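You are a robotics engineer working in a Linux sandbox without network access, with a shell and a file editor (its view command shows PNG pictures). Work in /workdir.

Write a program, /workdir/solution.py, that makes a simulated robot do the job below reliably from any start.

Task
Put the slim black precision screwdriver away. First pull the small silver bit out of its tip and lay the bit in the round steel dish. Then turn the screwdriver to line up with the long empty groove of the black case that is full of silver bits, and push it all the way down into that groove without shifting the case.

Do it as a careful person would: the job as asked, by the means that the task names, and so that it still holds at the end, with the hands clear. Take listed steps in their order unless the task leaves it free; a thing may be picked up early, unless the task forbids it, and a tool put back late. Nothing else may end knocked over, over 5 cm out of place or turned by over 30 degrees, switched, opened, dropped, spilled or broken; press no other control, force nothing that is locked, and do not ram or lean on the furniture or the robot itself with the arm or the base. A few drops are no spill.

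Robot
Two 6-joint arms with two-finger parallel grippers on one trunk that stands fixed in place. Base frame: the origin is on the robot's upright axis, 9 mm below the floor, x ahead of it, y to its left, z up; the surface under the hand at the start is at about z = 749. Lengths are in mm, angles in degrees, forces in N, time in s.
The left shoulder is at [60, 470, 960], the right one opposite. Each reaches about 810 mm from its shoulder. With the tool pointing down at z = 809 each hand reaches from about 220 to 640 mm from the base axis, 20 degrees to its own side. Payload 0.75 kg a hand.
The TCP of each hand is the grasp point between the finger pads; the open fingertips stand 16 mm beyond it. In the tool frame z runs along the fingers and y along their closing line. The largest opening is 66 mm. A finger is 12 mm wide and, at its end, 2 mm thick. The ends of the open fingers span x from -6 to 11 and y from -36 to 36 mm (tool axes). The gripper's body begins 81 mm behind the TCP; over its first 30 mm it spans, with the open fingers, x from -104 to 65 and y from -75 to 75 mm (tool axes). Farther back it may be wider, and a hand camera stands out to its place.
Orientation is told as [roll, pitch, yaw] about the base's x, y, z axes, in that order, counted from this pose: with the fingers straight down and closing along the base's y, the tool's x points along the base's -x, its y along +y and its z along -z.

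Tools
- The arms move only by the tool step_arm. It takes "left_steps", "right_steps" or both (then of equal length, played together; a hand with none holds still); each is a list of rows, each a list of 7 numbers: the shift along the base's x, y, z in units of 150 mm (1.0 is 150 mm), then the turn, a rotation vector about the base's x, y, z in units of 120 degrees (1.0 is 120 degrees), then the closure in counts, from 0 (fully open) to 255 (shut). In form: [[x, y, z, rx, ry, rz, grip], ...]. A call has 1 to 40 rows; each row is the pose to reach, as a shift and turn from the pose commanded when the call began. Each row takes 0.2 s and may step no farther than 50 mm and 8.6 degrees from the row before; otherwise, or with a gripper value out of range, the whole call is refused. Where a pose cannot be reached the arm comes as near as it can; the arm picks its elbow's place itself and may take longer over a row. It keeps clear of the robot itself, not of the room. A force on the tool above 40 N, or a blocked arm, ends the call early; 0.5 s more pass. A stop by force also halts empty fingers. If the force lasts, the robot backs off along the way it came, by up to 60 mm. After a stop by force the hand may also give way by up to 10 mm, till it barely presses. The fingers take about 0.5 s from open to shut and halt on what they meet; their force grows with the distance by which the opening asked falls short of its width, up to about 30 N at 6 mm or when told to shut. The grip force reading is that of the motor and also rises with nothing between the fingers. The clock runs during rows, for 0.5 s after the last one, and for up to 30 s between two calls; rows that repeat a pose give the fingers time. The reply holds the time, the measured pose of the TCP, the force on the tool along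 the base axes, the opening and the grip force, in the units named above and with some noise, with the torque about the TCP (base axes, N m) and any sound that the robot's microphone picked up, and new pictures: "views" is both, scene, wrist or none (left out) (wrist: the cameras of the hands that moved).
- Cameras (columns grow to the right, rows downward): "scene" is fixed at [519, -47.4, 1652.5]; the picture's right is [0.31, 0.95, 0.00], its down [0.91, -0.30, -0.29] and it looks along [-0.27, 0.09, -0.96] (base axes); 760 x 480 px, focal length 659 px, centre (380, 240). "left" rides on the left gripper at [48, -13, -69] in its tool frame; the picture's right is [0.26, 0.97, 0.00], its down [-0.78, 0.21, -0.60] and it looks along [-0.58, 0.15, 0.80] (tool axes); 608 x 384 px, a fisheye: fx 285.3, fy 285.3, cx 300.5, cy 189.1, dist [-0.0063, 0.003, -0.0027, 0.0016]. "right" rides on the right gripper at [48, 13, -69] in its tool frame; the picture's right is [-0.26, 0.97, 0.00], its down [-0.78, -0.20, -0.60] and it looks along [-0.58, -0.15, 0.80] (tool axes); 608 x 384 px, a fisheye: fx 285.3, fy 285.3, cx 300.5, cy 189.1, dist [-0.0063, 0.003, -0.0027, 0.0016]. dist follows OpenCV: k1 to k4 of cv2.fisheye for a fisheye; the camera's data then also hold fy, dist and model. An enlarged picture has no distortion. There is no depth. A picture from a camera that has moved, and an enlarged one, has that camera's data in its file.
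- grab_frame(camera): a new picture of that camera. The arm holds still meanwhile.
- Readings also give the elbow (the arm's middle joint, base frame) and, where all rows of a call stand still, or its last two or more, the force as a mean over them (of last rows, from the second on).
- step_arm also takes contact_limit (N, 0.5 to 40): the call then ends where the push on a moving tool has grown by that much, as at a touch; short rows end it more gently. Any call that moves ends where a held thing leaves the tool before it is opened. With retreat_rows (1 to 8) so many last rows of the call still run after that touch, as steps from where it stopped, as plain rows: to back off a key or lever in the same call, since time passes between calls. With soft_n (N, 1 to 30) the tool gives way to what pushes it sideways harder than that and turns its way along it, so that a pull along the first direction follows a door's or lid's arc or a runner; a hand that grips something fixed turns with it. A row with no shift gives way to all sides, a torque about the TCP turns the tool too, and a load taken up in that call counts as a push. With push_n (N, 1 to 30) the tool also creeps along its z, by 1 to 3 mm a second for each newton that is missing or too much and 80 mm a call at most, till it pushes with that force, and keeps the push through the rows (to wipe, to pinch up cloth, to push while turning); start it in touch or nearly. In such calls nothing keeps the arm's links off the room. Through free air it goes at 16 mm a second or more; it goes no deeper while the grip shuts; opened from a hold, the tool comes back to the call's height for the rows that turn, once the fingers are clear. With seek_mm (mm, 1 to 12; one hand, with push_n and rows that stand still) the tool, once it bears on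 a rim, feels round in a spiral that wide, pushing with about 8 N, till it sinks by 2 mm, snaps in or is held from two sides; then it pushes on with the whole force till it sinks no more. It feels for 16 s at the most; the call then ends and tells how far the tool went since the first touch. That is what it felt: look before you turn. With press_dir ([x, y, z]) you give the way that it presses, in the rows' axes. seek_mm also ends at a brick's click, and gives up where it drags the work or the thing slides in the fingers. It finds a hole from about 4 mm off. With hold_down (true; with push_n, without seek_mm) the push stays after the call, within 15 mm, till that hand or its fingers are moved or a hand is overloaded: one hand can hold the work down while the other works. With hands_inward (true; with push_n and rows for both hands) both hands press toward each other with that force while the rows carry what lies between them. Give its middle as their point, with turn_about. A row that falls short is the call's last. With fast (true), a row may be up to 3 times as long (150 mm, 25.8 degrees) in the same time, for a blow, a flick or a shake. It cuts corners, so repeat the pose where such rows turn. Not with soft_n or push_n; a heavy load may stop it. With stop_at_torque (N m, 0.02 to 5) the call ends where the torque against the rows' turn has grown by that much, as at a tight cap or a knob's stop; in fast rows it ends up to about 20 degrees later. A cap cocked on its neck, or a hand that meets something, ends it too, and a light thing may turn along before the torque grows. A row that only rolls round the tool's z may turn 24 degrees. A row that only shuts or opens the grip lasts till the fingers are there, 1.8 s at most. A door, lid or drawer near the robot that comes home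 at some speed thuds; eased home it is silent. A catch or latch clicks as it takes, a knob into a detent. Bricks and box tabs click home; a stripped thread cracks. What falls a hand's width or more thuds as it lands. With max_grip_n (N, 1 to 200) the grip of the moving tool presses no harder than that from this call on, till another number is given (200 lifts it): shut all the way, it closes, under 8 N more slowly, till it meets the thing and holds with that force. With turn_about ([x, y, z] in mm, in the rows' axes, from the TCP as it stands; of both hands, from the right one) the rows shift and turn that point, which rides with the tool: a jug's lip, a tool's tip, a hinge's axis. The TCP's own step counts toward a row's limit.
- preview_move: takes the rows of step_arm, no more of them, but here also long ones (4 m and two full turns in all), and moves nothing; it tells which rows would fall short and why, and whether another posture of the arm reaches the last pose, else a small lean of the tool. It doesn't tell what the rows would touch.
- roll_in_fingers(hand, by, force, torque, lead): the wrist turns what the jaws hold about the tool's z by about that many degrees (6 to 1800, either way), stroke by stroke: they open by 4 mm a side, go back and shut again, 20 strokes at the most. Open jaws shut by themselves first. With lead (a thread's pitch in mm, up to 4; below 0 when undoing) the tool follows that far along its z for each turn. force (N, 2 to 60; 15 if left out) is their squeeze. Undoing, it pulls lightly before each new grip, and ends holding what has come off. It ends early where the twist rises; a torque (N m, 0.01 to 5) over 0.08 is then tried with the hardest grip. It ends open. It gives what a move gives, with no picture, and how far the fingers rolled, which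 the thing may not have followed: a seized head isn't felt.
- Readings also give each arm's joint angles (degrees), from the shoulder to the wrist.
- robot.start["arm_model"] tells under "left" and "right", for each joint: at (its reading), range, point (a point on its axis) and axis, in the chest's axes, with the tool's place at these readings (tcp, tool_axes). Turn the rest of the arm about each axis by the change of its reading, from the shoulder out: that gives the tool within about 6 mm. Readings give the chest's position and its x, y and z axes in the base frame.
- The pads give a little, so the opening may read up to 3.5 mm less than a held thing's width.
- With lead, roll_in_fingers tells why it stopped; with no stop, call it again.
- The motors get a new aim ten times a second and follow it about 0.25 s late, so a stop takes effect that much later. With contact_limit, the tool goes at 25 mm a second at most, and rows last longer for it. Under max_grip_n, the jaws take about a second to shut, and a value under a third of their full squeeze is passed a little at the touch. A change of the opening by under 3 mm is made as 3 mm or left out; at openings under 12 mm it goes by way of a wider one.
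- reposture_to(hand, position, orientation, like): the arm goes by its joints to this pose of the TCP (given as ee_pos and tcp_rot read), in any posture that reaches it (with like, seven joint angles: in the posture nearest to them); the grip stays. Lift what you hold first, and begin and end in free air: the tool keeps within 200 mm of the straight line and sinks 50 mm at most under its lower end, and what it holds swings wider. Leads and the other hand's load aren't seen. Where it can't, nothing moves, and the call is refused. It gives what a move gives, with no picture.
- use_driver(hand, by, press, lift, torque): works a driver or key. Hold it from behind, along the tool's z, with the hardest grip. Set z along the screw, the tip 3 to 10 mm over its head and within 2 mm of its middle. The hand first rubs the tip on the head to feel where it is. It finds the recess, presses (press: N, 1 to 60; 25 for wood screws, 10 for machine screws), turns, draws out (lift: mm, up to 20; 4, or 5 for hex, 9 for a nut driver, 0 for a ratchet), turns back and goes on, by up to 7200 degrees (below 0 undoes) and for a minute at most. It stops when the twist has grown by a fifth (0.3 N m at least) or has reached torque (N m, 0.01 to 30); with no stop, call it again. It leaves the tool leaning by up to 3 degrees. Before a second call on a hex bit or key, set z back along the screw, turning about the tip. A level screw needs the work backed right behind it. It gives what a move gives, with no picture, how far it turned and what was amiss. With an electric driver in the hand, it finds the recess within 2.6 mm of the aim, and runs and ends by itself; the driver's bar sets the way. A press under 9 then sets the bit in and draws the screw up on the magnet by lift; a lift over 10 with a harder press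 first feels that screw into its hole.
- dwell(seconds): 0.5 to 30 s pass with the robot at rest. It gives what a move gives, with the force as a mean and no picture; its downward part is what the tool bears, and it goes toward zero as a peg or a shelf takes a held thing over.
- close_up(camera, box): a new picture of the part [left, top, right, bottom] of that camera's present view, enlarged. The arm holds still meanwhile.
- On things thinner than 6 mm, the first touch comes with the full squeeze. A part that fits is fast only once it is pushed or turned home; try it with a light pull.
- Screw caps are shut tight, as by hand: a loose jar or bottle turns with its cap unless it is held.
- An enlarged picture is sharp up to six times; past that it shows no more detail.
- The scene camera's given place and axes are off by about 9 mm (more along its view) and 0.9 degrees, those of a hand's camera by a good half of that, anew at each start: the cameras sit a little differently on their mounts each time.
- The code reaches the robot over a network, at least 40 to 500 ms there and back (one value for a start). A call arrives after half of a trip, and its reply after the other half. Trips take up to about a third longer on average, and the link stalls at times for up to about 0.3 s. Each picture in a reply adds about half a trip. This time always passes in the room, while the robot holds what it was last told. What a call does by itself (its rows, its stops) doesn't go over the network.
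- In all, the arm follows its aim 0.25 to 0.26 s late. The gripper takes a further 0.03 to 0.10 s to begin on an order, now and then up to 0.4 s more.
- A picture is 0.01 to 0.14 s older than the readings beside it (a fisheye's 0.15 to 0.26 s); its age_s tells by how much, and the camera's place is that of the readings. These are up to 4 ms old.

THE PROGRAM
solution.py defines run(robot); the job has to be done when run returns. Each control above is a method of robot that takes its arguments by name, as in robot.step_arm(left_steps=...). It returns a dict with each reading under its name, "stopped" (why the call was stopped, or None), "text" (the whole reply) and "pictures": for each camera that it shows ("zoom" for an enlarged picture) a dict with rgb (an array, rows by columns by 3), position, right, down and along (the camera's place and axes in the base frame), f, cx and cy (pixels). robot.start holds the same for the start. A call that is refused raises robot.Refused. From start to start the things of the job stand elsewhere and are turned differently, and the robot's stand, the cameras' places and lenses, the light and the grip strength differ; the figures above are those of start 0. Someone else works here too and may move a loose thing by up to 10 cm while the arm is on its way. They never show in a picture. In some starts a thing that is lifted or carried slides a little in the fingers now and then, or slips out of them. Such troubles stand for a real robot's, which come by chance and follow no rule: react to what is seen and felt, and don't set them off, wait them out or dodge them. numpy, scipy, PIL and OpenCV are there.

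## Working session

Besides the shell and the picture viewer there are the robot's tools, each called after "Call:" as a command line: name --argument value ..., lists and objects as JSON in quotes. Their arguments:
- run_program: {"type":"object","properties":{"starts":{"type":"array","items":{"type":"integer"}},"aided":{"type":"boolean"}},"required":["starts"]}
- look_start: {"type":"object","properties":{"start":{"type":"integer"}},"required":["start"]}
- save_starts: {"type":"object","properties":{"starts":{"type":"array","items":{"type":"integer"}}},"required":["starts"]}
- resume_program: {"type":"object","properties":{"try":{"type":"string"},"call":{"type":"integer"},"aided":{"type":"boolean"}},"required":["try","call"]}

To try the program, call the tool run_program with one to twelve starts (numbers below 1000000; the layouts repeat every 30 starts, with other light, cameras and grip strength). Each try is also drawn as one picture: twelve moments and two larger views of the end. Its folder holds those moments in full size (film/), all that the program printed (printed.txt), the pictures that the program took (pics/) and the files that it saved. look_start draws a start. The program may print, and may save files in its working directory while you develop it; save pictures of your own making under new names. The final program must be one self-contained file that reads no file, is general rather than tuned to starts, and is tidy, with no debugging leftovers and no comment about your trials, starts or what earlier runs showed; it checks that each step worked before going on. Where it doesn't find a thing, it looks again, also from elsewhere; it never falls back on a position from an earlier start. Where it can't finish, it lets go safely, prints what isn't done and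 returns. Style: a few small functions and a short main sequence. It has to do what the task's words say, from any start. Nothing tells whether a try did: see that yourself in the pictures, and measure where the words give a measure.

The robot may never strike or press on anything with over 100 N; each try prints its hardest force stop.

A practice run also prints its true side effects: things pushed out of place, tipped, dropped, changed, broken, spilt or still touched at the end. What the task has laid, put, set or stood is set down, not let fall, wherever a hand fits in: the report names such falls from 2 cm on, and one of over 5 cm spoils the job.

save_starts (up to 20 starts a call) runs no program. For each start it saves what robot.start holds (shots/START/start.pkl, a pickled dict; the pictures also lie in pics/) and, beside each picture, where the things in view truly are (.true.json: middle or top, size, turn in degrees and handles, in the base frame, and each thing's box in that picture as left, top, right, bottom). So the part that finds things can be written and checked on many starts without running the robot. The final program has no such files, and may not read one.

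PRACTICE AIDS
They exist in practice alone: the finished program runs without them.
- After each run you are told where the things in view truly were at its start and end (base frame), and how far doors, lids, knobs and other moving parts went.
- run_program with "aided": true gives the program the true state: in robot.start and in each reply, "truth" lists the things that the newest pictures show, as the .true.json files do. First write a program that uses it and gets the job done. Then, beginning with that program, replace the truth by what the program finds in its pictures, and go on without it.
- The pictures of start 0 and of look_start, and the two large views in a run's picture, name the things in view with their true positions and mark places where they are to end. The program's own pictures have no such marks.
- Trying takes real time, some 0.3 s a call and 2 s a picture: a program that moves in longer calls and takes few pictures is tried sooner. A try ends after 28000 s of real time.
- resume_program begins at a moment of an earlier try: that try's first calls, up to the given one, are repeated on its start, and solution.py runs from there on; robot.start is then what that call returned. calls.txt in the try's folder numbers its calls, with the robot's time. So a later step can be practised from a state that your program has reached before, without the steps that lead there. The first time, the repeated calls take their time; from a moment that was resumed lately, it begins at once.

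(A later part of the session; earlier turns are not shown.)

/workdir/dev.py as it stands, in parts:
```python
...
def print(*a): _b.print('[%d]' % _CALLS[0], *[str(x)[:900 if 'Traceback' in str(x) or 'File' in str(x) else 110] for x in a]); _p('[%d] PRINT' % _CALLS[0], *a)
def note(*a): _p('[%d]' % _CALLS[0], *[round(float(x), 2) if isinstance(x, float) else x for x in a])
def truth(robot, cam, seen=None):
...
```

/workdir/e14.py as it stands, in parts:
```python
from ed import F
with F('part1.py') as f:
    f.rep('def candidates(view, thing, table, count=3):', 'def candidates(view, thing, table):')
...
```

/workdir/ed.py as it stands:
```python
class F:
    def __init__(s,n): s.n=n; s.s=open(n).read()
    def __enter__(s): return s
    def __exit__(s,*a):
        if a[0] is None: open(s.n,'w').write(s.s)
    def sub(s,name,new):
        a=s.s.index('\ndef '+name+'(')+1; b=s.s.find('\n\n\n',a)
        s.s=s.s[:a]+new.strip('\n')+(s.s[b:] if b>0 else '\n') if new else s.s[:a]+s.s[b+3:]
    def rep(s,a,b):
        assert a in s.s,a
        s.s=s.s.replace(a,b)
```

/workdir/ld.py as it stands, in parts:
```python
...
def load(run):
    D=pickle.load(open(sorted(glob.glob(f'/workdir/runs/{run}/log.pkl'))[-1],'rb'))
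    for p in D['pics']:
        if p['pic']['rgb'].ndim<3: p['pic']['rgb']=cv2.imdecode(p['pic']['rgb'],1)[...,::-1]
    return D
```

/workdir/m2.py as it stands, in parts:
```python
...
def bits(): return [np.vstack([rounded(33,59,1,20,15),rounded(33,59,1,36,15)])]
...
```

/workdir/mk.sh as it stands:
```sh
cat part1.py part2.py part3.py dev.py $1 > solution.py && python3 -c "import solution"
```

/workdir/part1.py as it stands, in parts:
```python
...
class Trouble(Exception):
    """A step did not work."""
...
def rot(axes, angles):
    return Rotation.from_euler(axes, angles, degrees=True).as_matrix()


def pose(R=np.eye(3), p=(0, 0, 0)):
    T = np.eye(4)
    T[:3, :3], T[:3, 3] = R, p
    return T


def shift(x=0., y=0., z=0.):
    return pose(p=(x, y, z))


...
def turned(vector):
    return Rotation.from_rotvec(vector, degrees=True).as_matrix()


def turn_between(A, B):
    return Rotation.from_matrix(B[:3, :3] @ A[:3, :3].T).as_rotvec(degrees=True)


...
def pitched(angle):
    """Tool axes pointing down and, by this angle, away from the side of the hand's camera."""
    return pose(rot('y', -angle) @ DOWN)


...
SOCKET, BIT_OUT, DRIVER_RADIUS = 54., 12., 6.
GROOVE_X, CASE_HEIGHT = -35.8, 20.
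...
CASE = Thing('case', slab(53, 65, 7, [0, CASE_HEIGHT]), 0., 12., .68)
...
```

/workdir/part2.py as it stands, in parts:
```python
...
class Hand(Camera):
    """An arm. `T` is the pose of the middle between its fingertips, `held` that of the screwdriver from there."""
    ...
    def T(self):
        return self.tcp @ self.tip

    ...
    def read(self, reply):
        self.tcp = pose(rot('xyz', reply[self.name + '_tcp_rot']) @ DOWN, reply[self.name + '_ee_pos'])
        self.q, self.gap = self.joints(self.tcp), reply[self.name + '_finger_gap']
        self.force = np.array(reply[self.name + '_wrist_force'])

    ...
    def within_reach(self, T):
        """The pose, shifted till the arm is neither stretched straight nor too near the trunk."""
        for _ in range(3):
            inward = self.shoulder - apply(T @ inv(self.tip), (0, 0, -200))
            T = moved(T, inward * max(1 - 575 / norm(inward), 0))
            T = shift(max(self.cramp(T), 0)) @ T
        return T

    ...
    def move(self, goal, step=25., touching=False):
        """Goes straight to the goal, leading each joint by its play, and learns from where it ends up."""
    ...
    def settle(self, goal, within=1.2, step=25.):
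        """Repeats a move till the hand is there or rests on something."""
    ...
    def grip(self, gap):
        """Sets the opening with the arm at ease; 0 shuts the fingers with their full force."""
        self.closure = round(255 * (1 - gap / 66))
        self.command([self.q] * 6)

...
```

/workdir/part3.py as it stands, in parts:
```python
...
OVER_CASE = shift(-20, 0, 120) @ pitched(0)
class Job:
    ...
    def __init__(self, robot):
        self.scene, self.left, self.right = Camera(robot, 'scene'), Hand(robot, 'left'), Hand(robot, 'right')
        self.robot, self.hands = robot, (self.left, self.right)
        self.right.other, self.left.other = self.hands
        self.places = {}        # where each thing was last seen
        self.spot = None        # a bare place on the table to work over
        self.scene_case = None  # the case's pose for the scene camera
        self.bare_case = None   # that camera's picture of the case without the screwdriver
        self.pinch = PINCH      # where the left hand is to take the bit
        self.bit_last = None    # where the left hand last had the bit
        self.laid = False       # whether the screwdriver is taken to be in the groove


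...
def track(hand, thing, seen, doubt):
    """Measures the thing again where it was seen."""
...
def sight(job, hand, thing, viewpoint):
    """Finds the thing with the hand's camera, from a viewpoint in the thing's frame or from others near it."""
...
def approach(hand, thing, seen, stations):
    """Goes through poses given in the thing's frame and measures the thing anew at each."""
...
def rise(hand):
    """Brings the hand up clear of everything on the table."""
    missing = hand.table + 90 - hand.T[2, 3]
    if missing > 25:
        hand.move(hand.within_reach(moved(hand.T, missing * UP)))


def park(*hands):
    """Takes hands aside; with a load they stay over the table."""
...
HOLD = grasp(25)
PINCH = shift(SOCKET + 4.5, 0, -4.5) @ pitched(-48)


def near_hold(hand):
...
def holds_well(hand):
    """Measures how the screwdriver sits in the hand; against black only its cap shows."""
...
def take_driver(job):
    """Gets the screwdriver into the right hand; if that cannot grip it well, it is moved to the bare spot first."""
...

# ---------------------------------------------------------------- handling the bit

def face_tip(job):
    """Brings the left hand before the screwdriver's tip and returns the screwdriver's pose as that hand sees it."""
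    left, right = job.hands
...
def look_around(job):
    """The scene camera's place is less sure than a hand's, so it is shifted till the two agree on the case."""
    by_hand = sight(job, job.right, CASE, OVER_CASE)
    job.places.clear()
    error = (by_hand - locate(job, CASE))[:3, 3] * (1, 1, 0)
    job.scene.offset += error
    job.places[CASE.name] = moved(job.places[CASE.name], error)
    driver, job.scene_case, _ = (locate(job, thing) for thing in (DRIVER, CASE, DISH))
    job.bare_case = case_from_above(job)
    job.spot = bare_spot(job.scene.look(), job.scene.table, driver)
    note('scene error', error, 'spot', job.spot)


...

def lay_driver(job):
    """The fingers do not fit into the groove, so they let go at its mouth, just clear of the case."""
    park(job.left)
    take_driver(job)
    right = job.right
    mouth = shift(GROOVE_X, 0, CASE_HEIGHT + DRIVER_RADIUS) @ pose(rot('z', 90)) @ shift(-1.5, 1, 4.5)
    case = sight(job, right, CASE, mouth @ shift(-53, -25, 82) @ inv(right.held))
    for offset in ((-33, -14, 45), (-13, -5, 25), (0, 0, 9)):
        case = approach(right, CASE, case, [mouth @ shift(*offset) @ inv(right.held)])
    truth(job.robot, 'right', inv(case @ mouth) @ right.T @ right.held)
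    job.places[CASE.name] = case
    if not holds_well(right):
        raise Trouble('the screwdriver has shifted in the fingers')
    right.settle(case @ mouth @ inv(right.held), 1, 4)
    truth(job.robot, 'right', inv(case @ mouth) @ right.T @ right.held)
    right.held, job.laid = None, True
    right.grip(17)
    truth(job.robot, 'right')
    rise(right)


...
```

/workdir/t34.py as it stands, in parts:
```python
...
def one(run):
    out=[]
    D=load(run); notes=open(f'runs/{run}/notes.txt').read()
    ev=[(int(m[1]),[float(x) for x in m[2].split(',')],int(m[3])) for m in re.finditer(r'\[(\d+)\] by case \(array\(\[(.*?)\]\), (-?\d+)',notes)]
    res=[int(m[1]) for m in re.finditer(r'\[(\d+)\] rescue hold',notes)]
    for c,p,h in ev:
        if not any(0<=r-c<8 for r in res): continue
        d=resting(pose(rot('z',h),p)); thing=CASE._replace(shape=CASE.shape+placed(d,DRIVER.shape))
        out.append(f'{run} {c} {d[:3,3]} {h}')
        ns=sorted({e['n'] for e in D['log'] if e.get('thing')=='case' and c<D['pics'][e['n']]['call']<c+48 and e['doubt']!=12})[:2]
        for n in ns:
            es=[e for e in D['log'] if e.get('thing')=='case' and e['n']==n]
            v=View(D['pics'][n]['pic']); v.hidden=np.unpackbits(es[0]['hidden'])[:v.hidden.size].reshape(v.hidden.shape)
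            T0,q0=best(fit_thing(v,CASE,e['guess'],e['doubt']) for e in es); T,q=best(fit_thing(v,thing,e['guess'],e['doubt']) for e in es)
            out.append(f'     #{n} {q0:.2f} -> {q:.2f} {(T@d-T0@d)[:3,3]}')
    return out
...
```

```bash
cd /workdir && cat > t36.py <<'EOF'
exec(open('part1.py').read())
import pickle,glob,re
np.set_printoptions(precision=1,suppress=True,linewidth=200)
R=[]
for f in sorted(glob.glob('runs/04[4-9]*/log.pkl')+glob.glob('runs/050*/log.pkl')):
    D=pickle.load(open(f,'rb')); fn={l['call']:l for l in D['log'] if 'call' in l}
    notes=open(f.replace('log.pkl','notes.txt')).read()
    m=re.search(r'\[(\d+)\] == done lay_bit',notes); c0=int(m[1])
    la=int(re.search(r'\[(\d+)\] == done look_around',notes)[1])
    def fits(lo,hi):
        o={}
        for e in D['log']:
            if e.get('thing')=='case':
                c=D['pics'][e['n']]['call']
                if lo<c<hi and fn[c]['kw']['camera']=='right' and e['q']>.7 and e['q']>o.get(e['n'],{'q':0})['q']: o[e['n']]=e
        return list(o.values())
    a=max(fits(0,la),key=lambda e:e['q']); b=fits(c0,c0+45)[:4]
    if len(b)==4 and b[1]['doubt']!=12:
        print(f[5:17],[e['n'] for e in b],*[(e['T']-a['T'])[:3,3] for e in b],turn_between(a['T'],b[2]['T']),[round(float(e['q']),2) for e in b])
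EOF
python3 t36.py | head -24
```

```text
044_start131 [39, 40, 41, 42] [ 7.2 12.   2.9] [ 7.  10.8  2.3] [6.6 9.9 2.5] [6.6 9.5 2.7] [ 0.7  0.2 -0. ] [0.93, 0.98, 0.8, 0.8]
045_start115 [34, 35, 36, 37] [-2.2  5.8 -1.2] [-4.8 11.2  1.9] [-3.7 13.5  3.9] [-2.9 14.4  4.8] [-1.1 -1.   0. ] [0.96, 0.85, 0.95, 0.87]
045_start118 [39, 40, 41, 42] [-1.8  5.3 -3.2] [-1.1  7.4 -1.8] [-0.2  8.2 -0.4] [ 0.5  8.7 -0.3] [ 0.5 -0.6  0.7] [0.82, 0.83, 0.95, 0.86]
045_start128 [63, 64, 65, 66] [-8.6  4.7 -4. ] [-7.7  5.4 -2.4] [-7.4  6.  -1.6] [-6.8  5.9 -1.3] [1.2 1.6 1. ] [0.85, 0.73, 0.95, 0.9]
045_start131 [52, 53, 54, 55] [ 6.7 14.9  4.8] [ 7.1 12.8  4.4] [ 7.  12.1  4.2] [ 6.8 11.4  3.8] [1.1 0.4 0.2] [0.84, 0.78, 0.91, 0.89]
046_start115 [34, 35, 36, 37] [-3.6  6.8 -1.3] [-4.7 11.6  2.2] [-3.6 13.4  3.9] [-3.2 14.5  4.7] [-1.  -1.   0.1] [0.86, 0.89, 0.94, 0.88]
046_start118 [39, 40, 41, 42] [-1.3  5.  -3. ] [-0.7  7.  -1.7] [ 0.6  7.8 -0.5] [ 1.2  8.2 -0.4] [ 0.5 -0.7  0.6] [0.84, 0.84, 0.97, 0.9]
046_start128 [37, 38, 39, 40] [-7.8  4.3 -4.2] [-7.8  5.4 -2.7] [-7.1  5.9 -1.4] [-6.6  5.8 -1.5] [1.2 1.6 0.9] [0.85, 0.73, 0.95, 0.91]
046_start131 [56, 57, 58, 59] [ 8.1 19.9 -3.5] [ 7.6 13.   4.7] [ 7.4 12.1  4.7] [ 7.6 11.6  4.2] [1.  0.4 0.1] [0.81, 0.89, 0.9, 0.87]
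047_start115 [34, 35, 36, 37] [-2.7  6.  -1.2] [-4.7 11.4  1.9] [-3.7 13.7  4. ] [-3.1 14.7  4.8] [-1.1 -1.   0.1] [0.97, 0.85, 0.94, 0.9]
047_start118 [39, 40, 41, 42] [-1.7  5.3 -3.1] [-0.8  7.3 -2.3] [ 0.3  8.1 -1. ] [ 1.   8.4 -0.9] [ 0.2 -0.8  0.6] [0.95, 0.8, 0.94, 0.87]
047_start138 [54, 55, 56, 57] [-20.8  11.1  -9.9] [-18.3  13.2  -5.6] [-18.1  14.5  -3.8] [-17.9  15.2  -2.9] [0.6 2.8 2.6] [0.93, 0.94, 0.92, 0.87]
047_start79/ [43, 44, 45, 46] [ 6.3 -6.9  2. ] [ 6.8 -7.4  1.4] [ 6.8 -7.7  1.6] [ 6.7 -8.2  1.3] [-0.6 -0.5 -0.7] [0.97, 0.95, 0.92, 0.9]
048_start115 [34, 35, 36, 37] [-2.8  5.8 -1.5] [-5.3 10.9  1.4] [-4.1 13.1  3.5] [-3.7 13.7  4.2] [-0.9 -0.9  0.1] [0.88, 0.83, 0.96, 0.89]
048_start118 [40, 41, 42, 43] [-2.   6.2 -3.5] [-1.1  8.2 -2. ] [-0.   9.2 -1.1] [ 0.9  9.  -0.9] [ 0.2 -0.7  0.7] [0.96, 0.8, 0.94, 0.86]
048_start120 [41, 42, 43, 44] [ 7.8 -8.8 -0.3] [ 7.3 -9.5 -1. ] [  7.2 -10.1  -0.7] [  7.2 -10.3  -0.8] [-0.7 -0.5 -0.6] [0.96, 0.78, 0.95, 0.87]
048_start124 [40, 41, 42, 43] [ 13.6 -13.6   8.6] [ 13.3 -21.2   6.6] [ 11.8 -21.2   6.9] [ 10.6 -22.5   6.1] [-3.6 -2.4 -2.8] [0.96, 0.75, 0.9, 0.88]
048_start134 [38, 39, 40, 41] [-1.4  6.8  3.8] [-3.8  7.3  5.7] [-5.3  7.8  6.5] [-6.2  7.3  6.3] [0.2 1.2 0.1] [0.94, 0.77, 0.92, 0.87]
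049_start106 [43, 44, 45, 46] [-13.3  -3.5  -9.3] [-11.1  -2.6  -8.4] [-9.5 -2.3 -7.7] [-8.6 -2.  -7.4] [1.  2.2 1.6] [0.97, 0.94, 0.94, 0.81]
049_start112 [45, 46, 47, 48] [-12.4  -3.5  -4.3] [-11.   -2.4  -3.4] [-9.6 -2.  -2.4] [-8.8 -1.7 -1.7] [-0.2  1.3  1. ] [0.88, 0.91, 0.9, 0.87]
049_start115 [34, 35, 36, 37] [-3.8  6.1 -1.6] [-5.  11.1  1.8] [-3.9 13.   3.5] [-3.5 14.1  4.4] [-1.3 -1.1 -0.1] [0.86, 0.88, 0.95, 0.89]
049_start127 [63, 64, 65, 66] [-2.1  5.1 -2.8] [-0.2  5.8 -2.5] [ 0.9  5.7 -2.4] [ 2.1  5.4 -2.9] [0.8 1.  1. ] [0.96, 0.9, 0.94, 0.88]
049_start134 [38, 39, 40, 41] [-1.6  6.1  3.4] [-4.   6.5  5.2] [-5.2  7.2  6.6] [-6.1  7.3  6.2] [0.  1.2 0.1] [0.94, 0.78, 0.92, 0.9]
050_start108 [76, 77, 78, 79] [ -5.6  -2.  -11.2] [-3.8  2.3 -6.7] [-3.7  4.1 -5.4] [-3.4  5.4 -4.1] [-0.3  1.3  1.9] [0.83, 0.78, 0.97, 0.87]
```

```bash
cd /workdir && cp part3.py part3_v4.py && cp part2.py part2_v4.py && cp part1.py part1_v4.py && cat > e16.py <<'EOF'
from ed import F
with F('part3.py') as f:
    f.rep('''        self.pinch = PINCH ''', '''        self.hand_case = None   # the case's pose for the right hand over the groove
        self.pinch = PINCH ''')
    f.rep('''PINCH = shift(SOCKET + 4.5, 0, -4.5) @ pitched(-48)
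''', '''PINCH = shift(SOCKET + 4.5, 0, -4.5) @ pitched(-48)
MOUTH = shift(GROOVE_X, 0, CASE_HEIGHT + DRIVER_RADIUS) @ pose(rot('z', 90)) @ shift(-1.5, 1, 4.5)
''')
    f.rep('''

# ---------------------------------------------------------------- handling the bit
''', '''

def survey_groove(job, hold):
    """Measures the case with the right arm posed as for laying the screwdriver in."""
    case = sight(job, job.right, CASE, MOUTH @ shift(-53, -25, 82) @ hold)
    stations = [MOUTH @ shift(*offset) @ hold for offset in ((-33, -14, 45), (-13, -5, 25))]
    job.hand_case = approach(job.right, CASE, case, stations)


def carry_to_groove(job):
    """Lines the screwdriver up with the groove and carries it there lengthwise, just higher than the case's bits."""
    right, hold, mouth = job.right, inv(job.right.held), job.hand_case @ MOUTH
    along = (inv(mouth) @ right.T @ right.held)[0, 3]
    right.move(right.within_reach(mouth @ shift(along, 0, 19) @ hold))
    right.settle(mouth @ shift(-13, 0, 17) @ hold, 3)
    truth(job.robot, 'right', inv(mouth) @ right.T @ right.held)
    try:
        job.hand_case = track(right, CASE, job.hand_case, 7)
    except Trouble:
        note('resurvey')
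        survey_groove(job, hold)
    job.hand_case = job.places[CASE.name] = approach(right, CASE, job.hand_case, [MOUTH @ shift(z=9) @ hold])


# ---------------------------------------------------------------- handling the bit
''')
    f.sub('lay_driver', '''def lay_driver(job):
    """The fingers do not fit into the groove, so they let go at its mouth, just clear of the case."""
    right = job.right
    park(job.left)
    take_driver(job)
    carry_to_groove(job)
    truth(job.robot, 'right', inv(job.hand_case @ MOUTH) @ right.T @ right.held)
    if not holds_well(right):
        raise Trouble('the screwdriver has shifted in the fingers')
    right.settle(job.hand_case @ MOUTH @ inv(right.held), 1, 4)
    truth(job.robot, 'right', inv(job.hand_case @ MOUTH) @ right.T @ right.held)
    right.held, job.laid = None, True
    right.grip(17)
    truth(job.robot, 'right')
    rise(right)
''')
    f.rep('''    by_hand = sight(job, job.right, CASE, OVER_CASE)
''', '''    by_hand = sight(job, job.right, CASE, OVER_CASE)
    survey_groove(job, HOLD)
''')
EOF
python3 e16.py; cat > hook5.py <<'EOF'
# practice only: one forced drop on the way to the groove
_move, _carry, _st = Hand.move, carry_to_groove, dict(left=1, leg=None)
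def _m(self, goal, *a, **k):
    if _st['leg'] is not None:
        _st['leg'] -= 1
        if _st['leg'] < 0:
            _st['leg'] = None; f = _st['f']
            _move(self, pose(turned(f * turn_between(self.T, goal)) @ self.T[:3, :3], (self.T * (1 - f) + goal * f)[:3, 3]))
            truth(self.robot, 'right')
            self.grip(self.gap + 5); self.grip(0)
            raise Trouble('forced drop %s %.2f' % (_st['l'], f))
    return _move(self, goal, *a, **k)
Hand.move = _m
def carry_to_groove(job):
    if _st['left']:
        rng = np.random.default_rng(int(abs(job.spot[0] * 7 + job.right.T[0, 3] * 10)))
        _st.update(left=0, leg=int(rng.uniform() < .85), f=rng.uniform(.2, 1)); _st['l'] = _st['leg']
    try: _carry(job)
    finally: _st['leg'] = None
_persist = persist
def persist(step, job, tries): return _persist(step, job, min(tries, 7))
EOF
sh mk.sh hook5.py; cat part?.py | awk 'length>120' | grep -v 'note('
```

```text
(no output)
```

Call:
run_program --starts '[81,82,83,84,85,86]' --aided true

```text
start 81: the program ran to its end; ended at 349 s after 205 calls; force stops 0; side effects: none; picture: runs/053_start81/film.png
truly, at the start (base frame, mm): precision screwdriver middle [472.0, 8.0, 754.0], turned 1.0 degrees; steel parts dish middle [363.0, 187.0, 762.0], turned 144.0 degrees; bit case groove top [368.0, -130.0, 755.0], turned 161.0 degrees; kitchen scale tare button middle [555.0, -279.0, 767.0], slid to -0.0 (shut 0.0, open 2.0); nut socket bit middle [425.0, -205.0, 769.0], turned 161.0 degrees; nut socket bit middle [411.0, -200.0, 769.0], turned 161.0 degrees; thick hex bit middle [428.0, -194.0, 769.0], turned 161.0 degrees; nut socket bit middle [397.0, -195.0, 769.0], turned 161.0 degrees; thick hex bit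 middle [415.0, -190.0, 769.0], turned 161.0 degrees; thin hex bit middle [432.0, -184.0, 769.0], turned 161.0 degrees; thin hex bit middle [418.0, -179.0, 769.0], turned 161.0 degrees; nut socket bit middle [384.0, -190.0, 769.0], turned 161.0 degrees; flat-tip bit middle [436.0, -174.0, 769.0], turned 161.0 degrees; thick hex bit middle [401.0, -185.0, 769.0], turned 161.0 degrees; flat-tip bit middle [422.0, -169.0, 769.0], turned 161.0 degrees; pointed bit middle [439.0, -163.0, 769.0], turned 161.0 degrees
truly, at the end (base frame, mm): precision screwdriver middle [367.0, -133.0, 761.0], turned 70.0 degrees; steel parts dish middle [363.0, 187.0, 762.0], turned 144.0 degrees; bit case groove top [368.0, -129.0, 755.0], turned 161.0 degrees; nut socket bit middle [371.0, -185.0, 769.0], turned 161.0 degrees; nut socket bit middle [384.0, -190.0, 769.0], turned 161.0 degrees; nut socket bit middle [398.0, -195.0, 769.0], turned 161.0 degrees; nut socket bit middle [412.0, -199.0, 769.0], turned 161.0 degrees; nut socket bit middle [425.0, -204.0, 769.0], turned 161.0 degrees; cross-head bit middle [365.0, 180.0, 763.0], turned 166.0 degrees; thick hex bit middle [388.0, -179.0, 769.0], turned 161.0 degrees; thick hex bit middle [402.0, -184.0, 769.0], turned 161.0 degrees; thick hex bit middle [415.0, -189.0, 769.0], turned 161.0 degrees; thick hex bit middle [429.0, -194.0, 769.0], turned 161.0 degrees; thin hex bit middle [378.0, -164.0, 769.0], turned 161.0 degrees; thin hex bit middle [392.0, -169.0, 769.0], turned 161.0 degrees; thin hex bit middle [405.0, -174.0, 769.0], turned 161.0 degrees
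truly, parts that move: kitchen scale tare button slides from 0 (shut) to 2 (open) mm: -0 at the start, -0 to -0 on the way, -0 at the end; charger start button slides from 0 (shut) to 2 (open) mm: -0 at the start, -0 to -0 on the way, -0 at the end
[168] stow_driver: forced drop 1 0.99
[174] stow_driver: the screwdriver has fallen into the groove

start 82: the program ran to its end; ended at 249 s after 186 calls; force stops 0; side effects: none; picture: runs/053_start82/film.png
truly, at the start (base frame, mm): precision screwdriver middle [445.0, 47.0, 753.0], turned 0.0 degrees; steel parts dish middle [267.0, 247.0, 761.0], turned -57.0 degrees; bit case groove top [339.0, -90.0, 753.0], turned 160.0 degrees; nut socket bit middle [382.0, -161.0, 768.0], turned 160.0 degrees; nut socket bit middle [368.0, -156.0, 768.0], turned 160.0 degrees; nut socket bit middle [395.0, -166.0, 768.0], turned 160.0 degrees; nut socket bit middle [354.0, -151.0, 767.0], turned 160.0 degrees; nut socket bit middle [341.0, -146.0, 768.0], turned 160.0 degrees; thick hex bit middle [385.0, -150.0, 768.0], turned 160.0 degrees; thick hex bit middle [372.0, -145.0, 768.0], turned 160.0 degrees; thick hex bit middle [399.0, -155.0, 768.0], turned 160.0 degrees; thick hex bit middle [358.0, -140.0, 768.0], turned 160.0 degrees; thick hex bit middle [344.0, -135.0, 768.0], turned 160.0 degrees; thin hex bit middle [389.0, -140.0, 768.0], turned 160.0 degrees; thin hex bit middle [375.0, -135.0, 768.0], turned 160.0 degrees; thin hex bit middle [403.0, -145.0, 768.0], turned 160.0 degrees
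truly, at the end (base frame, mm): precision screwdriver middle [336.0, -95.0, 760.0], turned 160.0 degrees; steel parts dish middle [267.0, 247.0, 761.0], turned -57.0 degrees; bit case groove top [339.0, -90.0, 753.0], turned 160.0 degrees; cross-head bit middle [267.0, 242.0, 762.0], turned -20.0 degrees; pliers middle [560.0, -559.0, 754.0], turned 95.0 degrees; motor driver board middle [578.0, 396.0, 752.0], turned -5.0 degrees; nut socket bit middle [382.0, -160.0, 767.0], turned 160.0 degrees; nut socket bit middle [368.0, -155.0, 767.0], turned 160.0 degrees; nut socket bit middle [395.0, -165.0, 767.0], turned 160.0 degrees; nut socket bit middle [355.0, -150.0, 767.0], turned 160.0 degrees; nut socket bit middle [341.0, -145.0, 768.0], turned 160.0 degrees; kitchen scale tare button middle [525.0, -241.0, 766.0], slid to -0.0 (shut 0.0, open 2.0); thick hex bit middle [386.0, -150.0, 768.0], turned 160.0 degrees; thick hex bit middle [372.0, -145.0, 768.0], turned 160.0 degrees; thick hex bit middle [399.0, -155.0, 768.0], turned 160.0 degrees; thick hex bit middle [358.0, -140.0, 768.0], turned 160.0 degrees
truly, parts that move: kitchen scale tare button slides from 0 (shut) to 2 (open) mm: -0 at the start, -0 to -0 on the way, -0 at the end; checker test button slides from 0 (shut) to 2 (open) mm: -0 at the start, -0 to -0 on the way, -0 at the end; charger start button slides from 0 (shut) to 2 (open) mm: -0 at the start, -0 to -0 on the way, -0 at the end; dial turns from 0 (shut) to 355 (open) degrees: 0 at the start, 0 to 0 on the way, 0 at the end
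[155] stow_driver: forced drop 1 0.98
[161] stow_driver: the screwdriver has fallen into the groove

start 83: the program ran to its end; ended at 500 s after 346 calls; force stops 0; side effects: bit case was pushed out of place; picture: runs/053_start83/film.png
truly, at the start (base frame, mm): precision screwdriver middle [460.0, 119.0, 741.0], turned 10.0 degrees; steel parts dish middle [461.0, 325.0, 749.0], turned 162.0 degrees; bit case groove top [379.0, -34.0, 742.0], turned 170.0 degrees; nut socket bit middle [405.0, -91.0, 756.0], turned 170.0 degrees; nut socket bit middle [391.0, -88.0, 756.0], turned 170.0 degrees; nut socket bit middle [419.0, -94.0, 756.0], turned 170.0 degrees; nut socket bit middle [434.0, -96.0, 756.0], turned 170.0 degrees; thick hex bit middle [407.0, -80.0, 756.0], turned 170.0 degrees; nut socket bit middle [448.0, -99.0, 756.0], turned 170.0 degrees; thick hex bit middle [393.0, -78.0, 756.0], turned 170.0 degrees; thick hex bit middle [421.0, -83.0, 756.0], turned 170.0 degrees; thick hex bit middle [435.0, -85.0, 756.0], turned 170.0 degrees; thin hex bit middle [409.0, -69.0, 756.0], turned 170.0 degrees; thin hex bit middle [395.0, -67.0, 756.0], turned 170.0 degrees; thin hex bit middle [423.0, -72.0, 756.0], turned 170.0 degrees; thick hex bit middle [450.0, -88.0, 756.0], turned 170.0 degrees
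truly, at the end (base frame, mm): precision screwdriver middle [319.0, -9.0, 748.0], turned 172.0 degrees; steel parts dish middle [463.0, 325.0, 749.0], turned 162.0 degrees; bit case groove top [319.0, -6.0, 742.0], turned 173.0 degrees; motor driver board middle [531.0, 486.0, 740.0], turned 5.0 degrees; soldering iron stand middle [568.0, 580.0, 758.0], turned 5.0 degrees; brass tip cleaner middle [494.0, 744.0, 748.0], turned -175.0 degrees; solder reel middle [528.0, 683.0, 746.0], turned 25.0 degrees; soldering iron middle [600.0, 583.0, 770.0], turned 8.0 degrees; charger start button middle [635.0, 400.0, 762.0], slid to -0.0 (shut 0.0, open 2.0)
truly, parts that move: charger start button slides from 0 (shut) to 2 (open) mm: -0 at the start, -0 to -0 on the way, -0 at the end; checker test button slides from 0 (shut) to 2 (open) mm: -0 at the start, -0 to -0 on the way, -0 at the end
[63] pull_bit: the left arm was stopped: stopped in row 4 (left hand): the held thing left the tool; the commanded 
[193] stow_driver: forced drop 1 0.49
[297] stow_driver: the screwdriver has shifted in the fingers

start 84: the program ran to its end; ended at 551 s after 384 calls; force stops 0; side effects: none; picture: runs/053_start84/film.png
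truly, at the start (base frame, mm): precision screwdriver middle [442.0, 73.0, 750.0], turned 6.0 degrees; steel parts dish middle [296.0, 285.0, 759.0], turned 133.0 degrees; bit case groove top [349.0, -74.0, 751.0], turned 166.0 degrees; nut socket bit middle [357.0, -129.0, 765.0], turned 166.0 degrees; nut socket bit middle [371.0, -133.0, 765.0], turned 166.0 degrees; checker test button middle [578.0, 184.0, 772.0], slid to -0.0 (shut 0.0, open 2.0); thick hex bit middle [360.0, -118.0, 765.0], turned 166.0 degrees; thin hex bit middle [362.0, -108.0, 765.0], turned 166.0 degrees; nut socket bit middle [370.0, -76.0, 765.0], turned 166.0 degrees; nut socket bit middle [385.0, -136.0, 765.0], turned 166.0 degrees; thick hex bit middle [374.0, -122.0, 765.0], turned 166.0 degrees; flat-tip bit middle [365.0, -97.0, 765.0], turned 166.0 degrees; thin hex bit middle [376.0, -111.0, 765.0], turned 166.0 degrees; pointed bit middle [368.0, -87.0, 765.0], turned 166.0 degrees; nut socket bit middle [385.0, -80.0, 765.0], turned 166.0 degrees; flat-tip bit middle [379.0, -101.0, 765.0], turned 166.0 degrees
truly, at the end (base frame, mm): precision screwdriver middle [338.0, -44.0, 764.0], turned -12.0 degrees; steel parts dish middle [295.0, 285.0, 759.0], turned 132.0 degrees; bit case groove top [335.0, -73.0, 751.0], turned 171.0 degrees; cross-head bit middle [296.0, 284.0, 760.0], turned -6.0 degrees; motor driver board middle [540.0, 434.0, 750.0], turned 1.0 degrees; brass tip cleaner middle [522.0, 694.0, 756.0], turned 1.0 degrees; solder reel middle [552.0, 630.0, 756.0], turned 21.0 degrees; soldering iron stand middle [584.0, 524.0, 768.0], turned 1.0 degrees; pliers middle [616.0, -518.0, 752.0], turned 101.0 degrees; nut socket bit middle [347.0, -127.0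, 765.0], turned 171.0 degrees; soldering iron middle [616.0, 524.0, 779.0], turned 4.0 degrees; nut socket bit middle [361.0, -129.0, 765.0], turned 171.0 degrees; nut socket bit middle [376.0, -132.0, 765.0], turned 171.0 degrees; nut socket bit middle [390.0, -134.0, 765.0], turned 171.0 degrees; nut socket bit middle [405.0, -136.0, 765.0], turned 171.0 degrees; thick hex bit middle [349.0, -116.0, 765.0], turned 170.0 degrees
truly, parts that move: checker test button slides from 0 (shut) to 2 (open) mm: -0 at the start, -0 to -0 on the way, -0 at the end; charger start button slides from 0 (shut) to 2 (open) mm: -0 at the start, -0 to -0 on the way, -0 at the end
[136] stow_driver: forced drop 1 0.74
[178] stow_driver: the left hand missed the screwdriver
[220] stow_driver: the left hand missed the screwdriver
[260] stow_driver: the left hand missed the screwdriver
[302] stow_driver: the left hand missed the screwdriver
[343] stow_driver: the left hand missed the screwdriver
[380] stow_driver: the left hand missed the screwdriver
[384] Not done: push the screwdriver into the groove

start 85: the program ran to its end; ended at 370 s after 227 calls; force stops 0; side effects: none; picture: runs/053_start85/film.png
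truly, at the start (base frame, mm): precision screwdriver middle [504.0, -41.0, 754.0], turned 0.0 degrees; steel parts dish middle [372.0, 215.0, 763.0], turned -76.0 degrees; bit case groove top [397.0, -177.0, 755.0], turned 159.0 degrees; nut socket bit middle [453.0, -253.0, 769.0], turned 160.0 degrees; nut socket bit middle [439.0, -248.0, 769.0], turned 160.0 degrees; nut socket bit middle [426.0, -243.0, 769.0], turned 160.0 degrees; nut socket bit middle [412.0, -238.0, 769.0], turned 160.0 degrees; nut socket bit middle [399.0, -233.0, 769.0], turned 160.0 degrees; thick hex bit middle [457.0, -243.0, 769.0], turned 160.0 degrees; thick hex bit middle [443.0, -238.0, 769.0], turned 160.0 degrees; thick hex bit middle [430.0, -233.0, 769.0], turned 160.0 degrees; thick hex bit middle [416.0, -228.0, 769.0], turned 160.0 degrees; thick hex bit middle [402.0, -223.0, 769.0], turned 160.0 degrees; thin hex bit middle [461.0, -233.0, 769.0], turned 160.0 degrees; thin hex bit middle [447.0, -228.0, 769.0], turned 160.0 degrees; thin hex bit middle [433.0, -223.0, 769.0], turned 160.0 degrees
truly, at the end (base frame, mm): precision screwdriver middle [401.0, -171.0, 762.0], turned 159.0 degrees; steel parts dish middle [371.0, 215.0, 763.0], turned -76.0 degrees; bit case groove top [398.0, -177.0, 755.0], turned 159.0 degrees; nut socket bit middle [399.0, -232.0, 769.0], turned 160.0 degrees; nut socket bit middle [412.0, -237.0, 769.0], turned 160.0 degrees; nut socket bit middle [426.0, -242.0, 769.0], turned 160.0 degrees; nut socket bit middle [440.0, -248.0, 769.0], turned 160.0 degrees; nut socket bit middle [453.0, -253.0, 769.0], turned 160.0 degrees; cross-head bit middle [370.0, 211.0, 764.0], turned 170.0 degrees; thick hex bit middle [416.0, -227.0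, 769.0], turned 159.0 degrees; thick hex bit middle [430.0, -232.0, 769.0], turned 159.0 degrees; thick hex bit middle [443.0, -237.0, 769.0], turned 159.0 degrees; thin hex bit middle [407.0, -212.0, 769.0], turned 160.0 degrees; thick hex bit middle [457.0, -242.0, 769.0], turned 160.0 degrees; thin hex bit middle [420.0, -217.0, 769.0], turned 159.0 degrees; thin hex bit middle [434.0, -222.0, 769.0], turned 160.0 degrees
[60] pull_bit: the right arm was stopped: stopped in row 14 (right hand): the held thing left the tool; the command
[136] stow_driver: forced drop 1 0.89
[142] stow_driver: the screwdriver has fallen into the groove
[195] stow_driver: an end of the screwdriver lay on the rim

start 86: the program ran to its end; ended at 561 s after 388 calls; force stops 0; side effects: none; picture: runs/053_start86/film.png
truly, at the start (base frame, mm): precision screwdriver middle [478.0, 96.0, 749.0], turned 11.0 degrees; steel parts dish middle [393.0, 336.0, 757.0], turned 156.0 degrees; bit case groove top [400.0, -59.0, 750.0], turned 171.0 degrees; nut socket bit middle [413.0, -113.0, 764.0], turned 171.0 degrees; thick hex bit middle [414.0, -102.0, 764.0], turned 171.0 degrees; nut socket bit middle [427.0, -115.0, 764.0], turned 171.0 degrees; thin hex bit middle [416.0, -91.0, 764.0], turned 171.0 degrees; thick hex bit middle [429.0, -105.0, 764.0], turned 171.0 degrees; flat-tip bit middle [418.0, -81.0, 764.0], turned 171.0 degrees; nut socket bit middle [441.0, -118.0, 764.0], turned 171.0 degrees; thin hex bit middle [430.0, -94.0, 764.0], turned 171.0 degrees; pointed bit middle [420.0, -70.0, 764.0], turned 171.0 degrees; nut socket bit middle [421.0, -59.0, 764.0], turned 171.0 degrees; flat-tip bit middle [432.0, -83.0, 764.0], turned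 171.0 degrees; thick hex bit middle [443.0, -107.0, 764.0], turned 171.0 degrees; pointed bit middle [434.0, -72.0, 764.0], turned 171.0 degrees
truly, at the end (base frame, mm): precision screwdriver middle [402.0, -43.0, 762.0], turned -100.0 degrees; steel parts dish middle [393.0, 336.0, 757.0], turned 156.0 degrees; bit case groove top [400.0, -58.0, 750.0], turned 171.0 degrees; cross-head bit middle [393.0, 334.0, 758.0], turned -173.0 degrees; motor driver board middle [542.0, 464.0, 749.0], turned 6.0 degrees; brass tip cleaner middle [500.0, 721.0, 755.0], turned 6.0 degrees; soldering iron stand middle [578.0, 559.0, 766.0], turned 6.0 degrees; soldering iron middle [609.0, 562.0, 778.0], turned 10.0 degrees
truly, parts that move: checker test button slides from 0 (shut) to 2 (open) mm: -0 at the start, -0 to -0 on the way, -0 at the end; charger start button slides from 0 (shut) to 2 (open) mm: -0 at the start, -0 to -0 on the way, -0 at the end
[155] stow_driver: forced drop 1 0.79
[161] stow_driver: the screwdriver has fallen into the groove
[202] stow_driver: the right hand does not reach far enough
[254] stow_driver: the right hand does not reach far enough
[297] stow_driver: the right hand does not reach far enough
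[340] stow_driver: the right hand does not reach far enough
[384] stow_driver: the right hand does not reach far enough
[388] Not done: push the screwdriver into the groove
```

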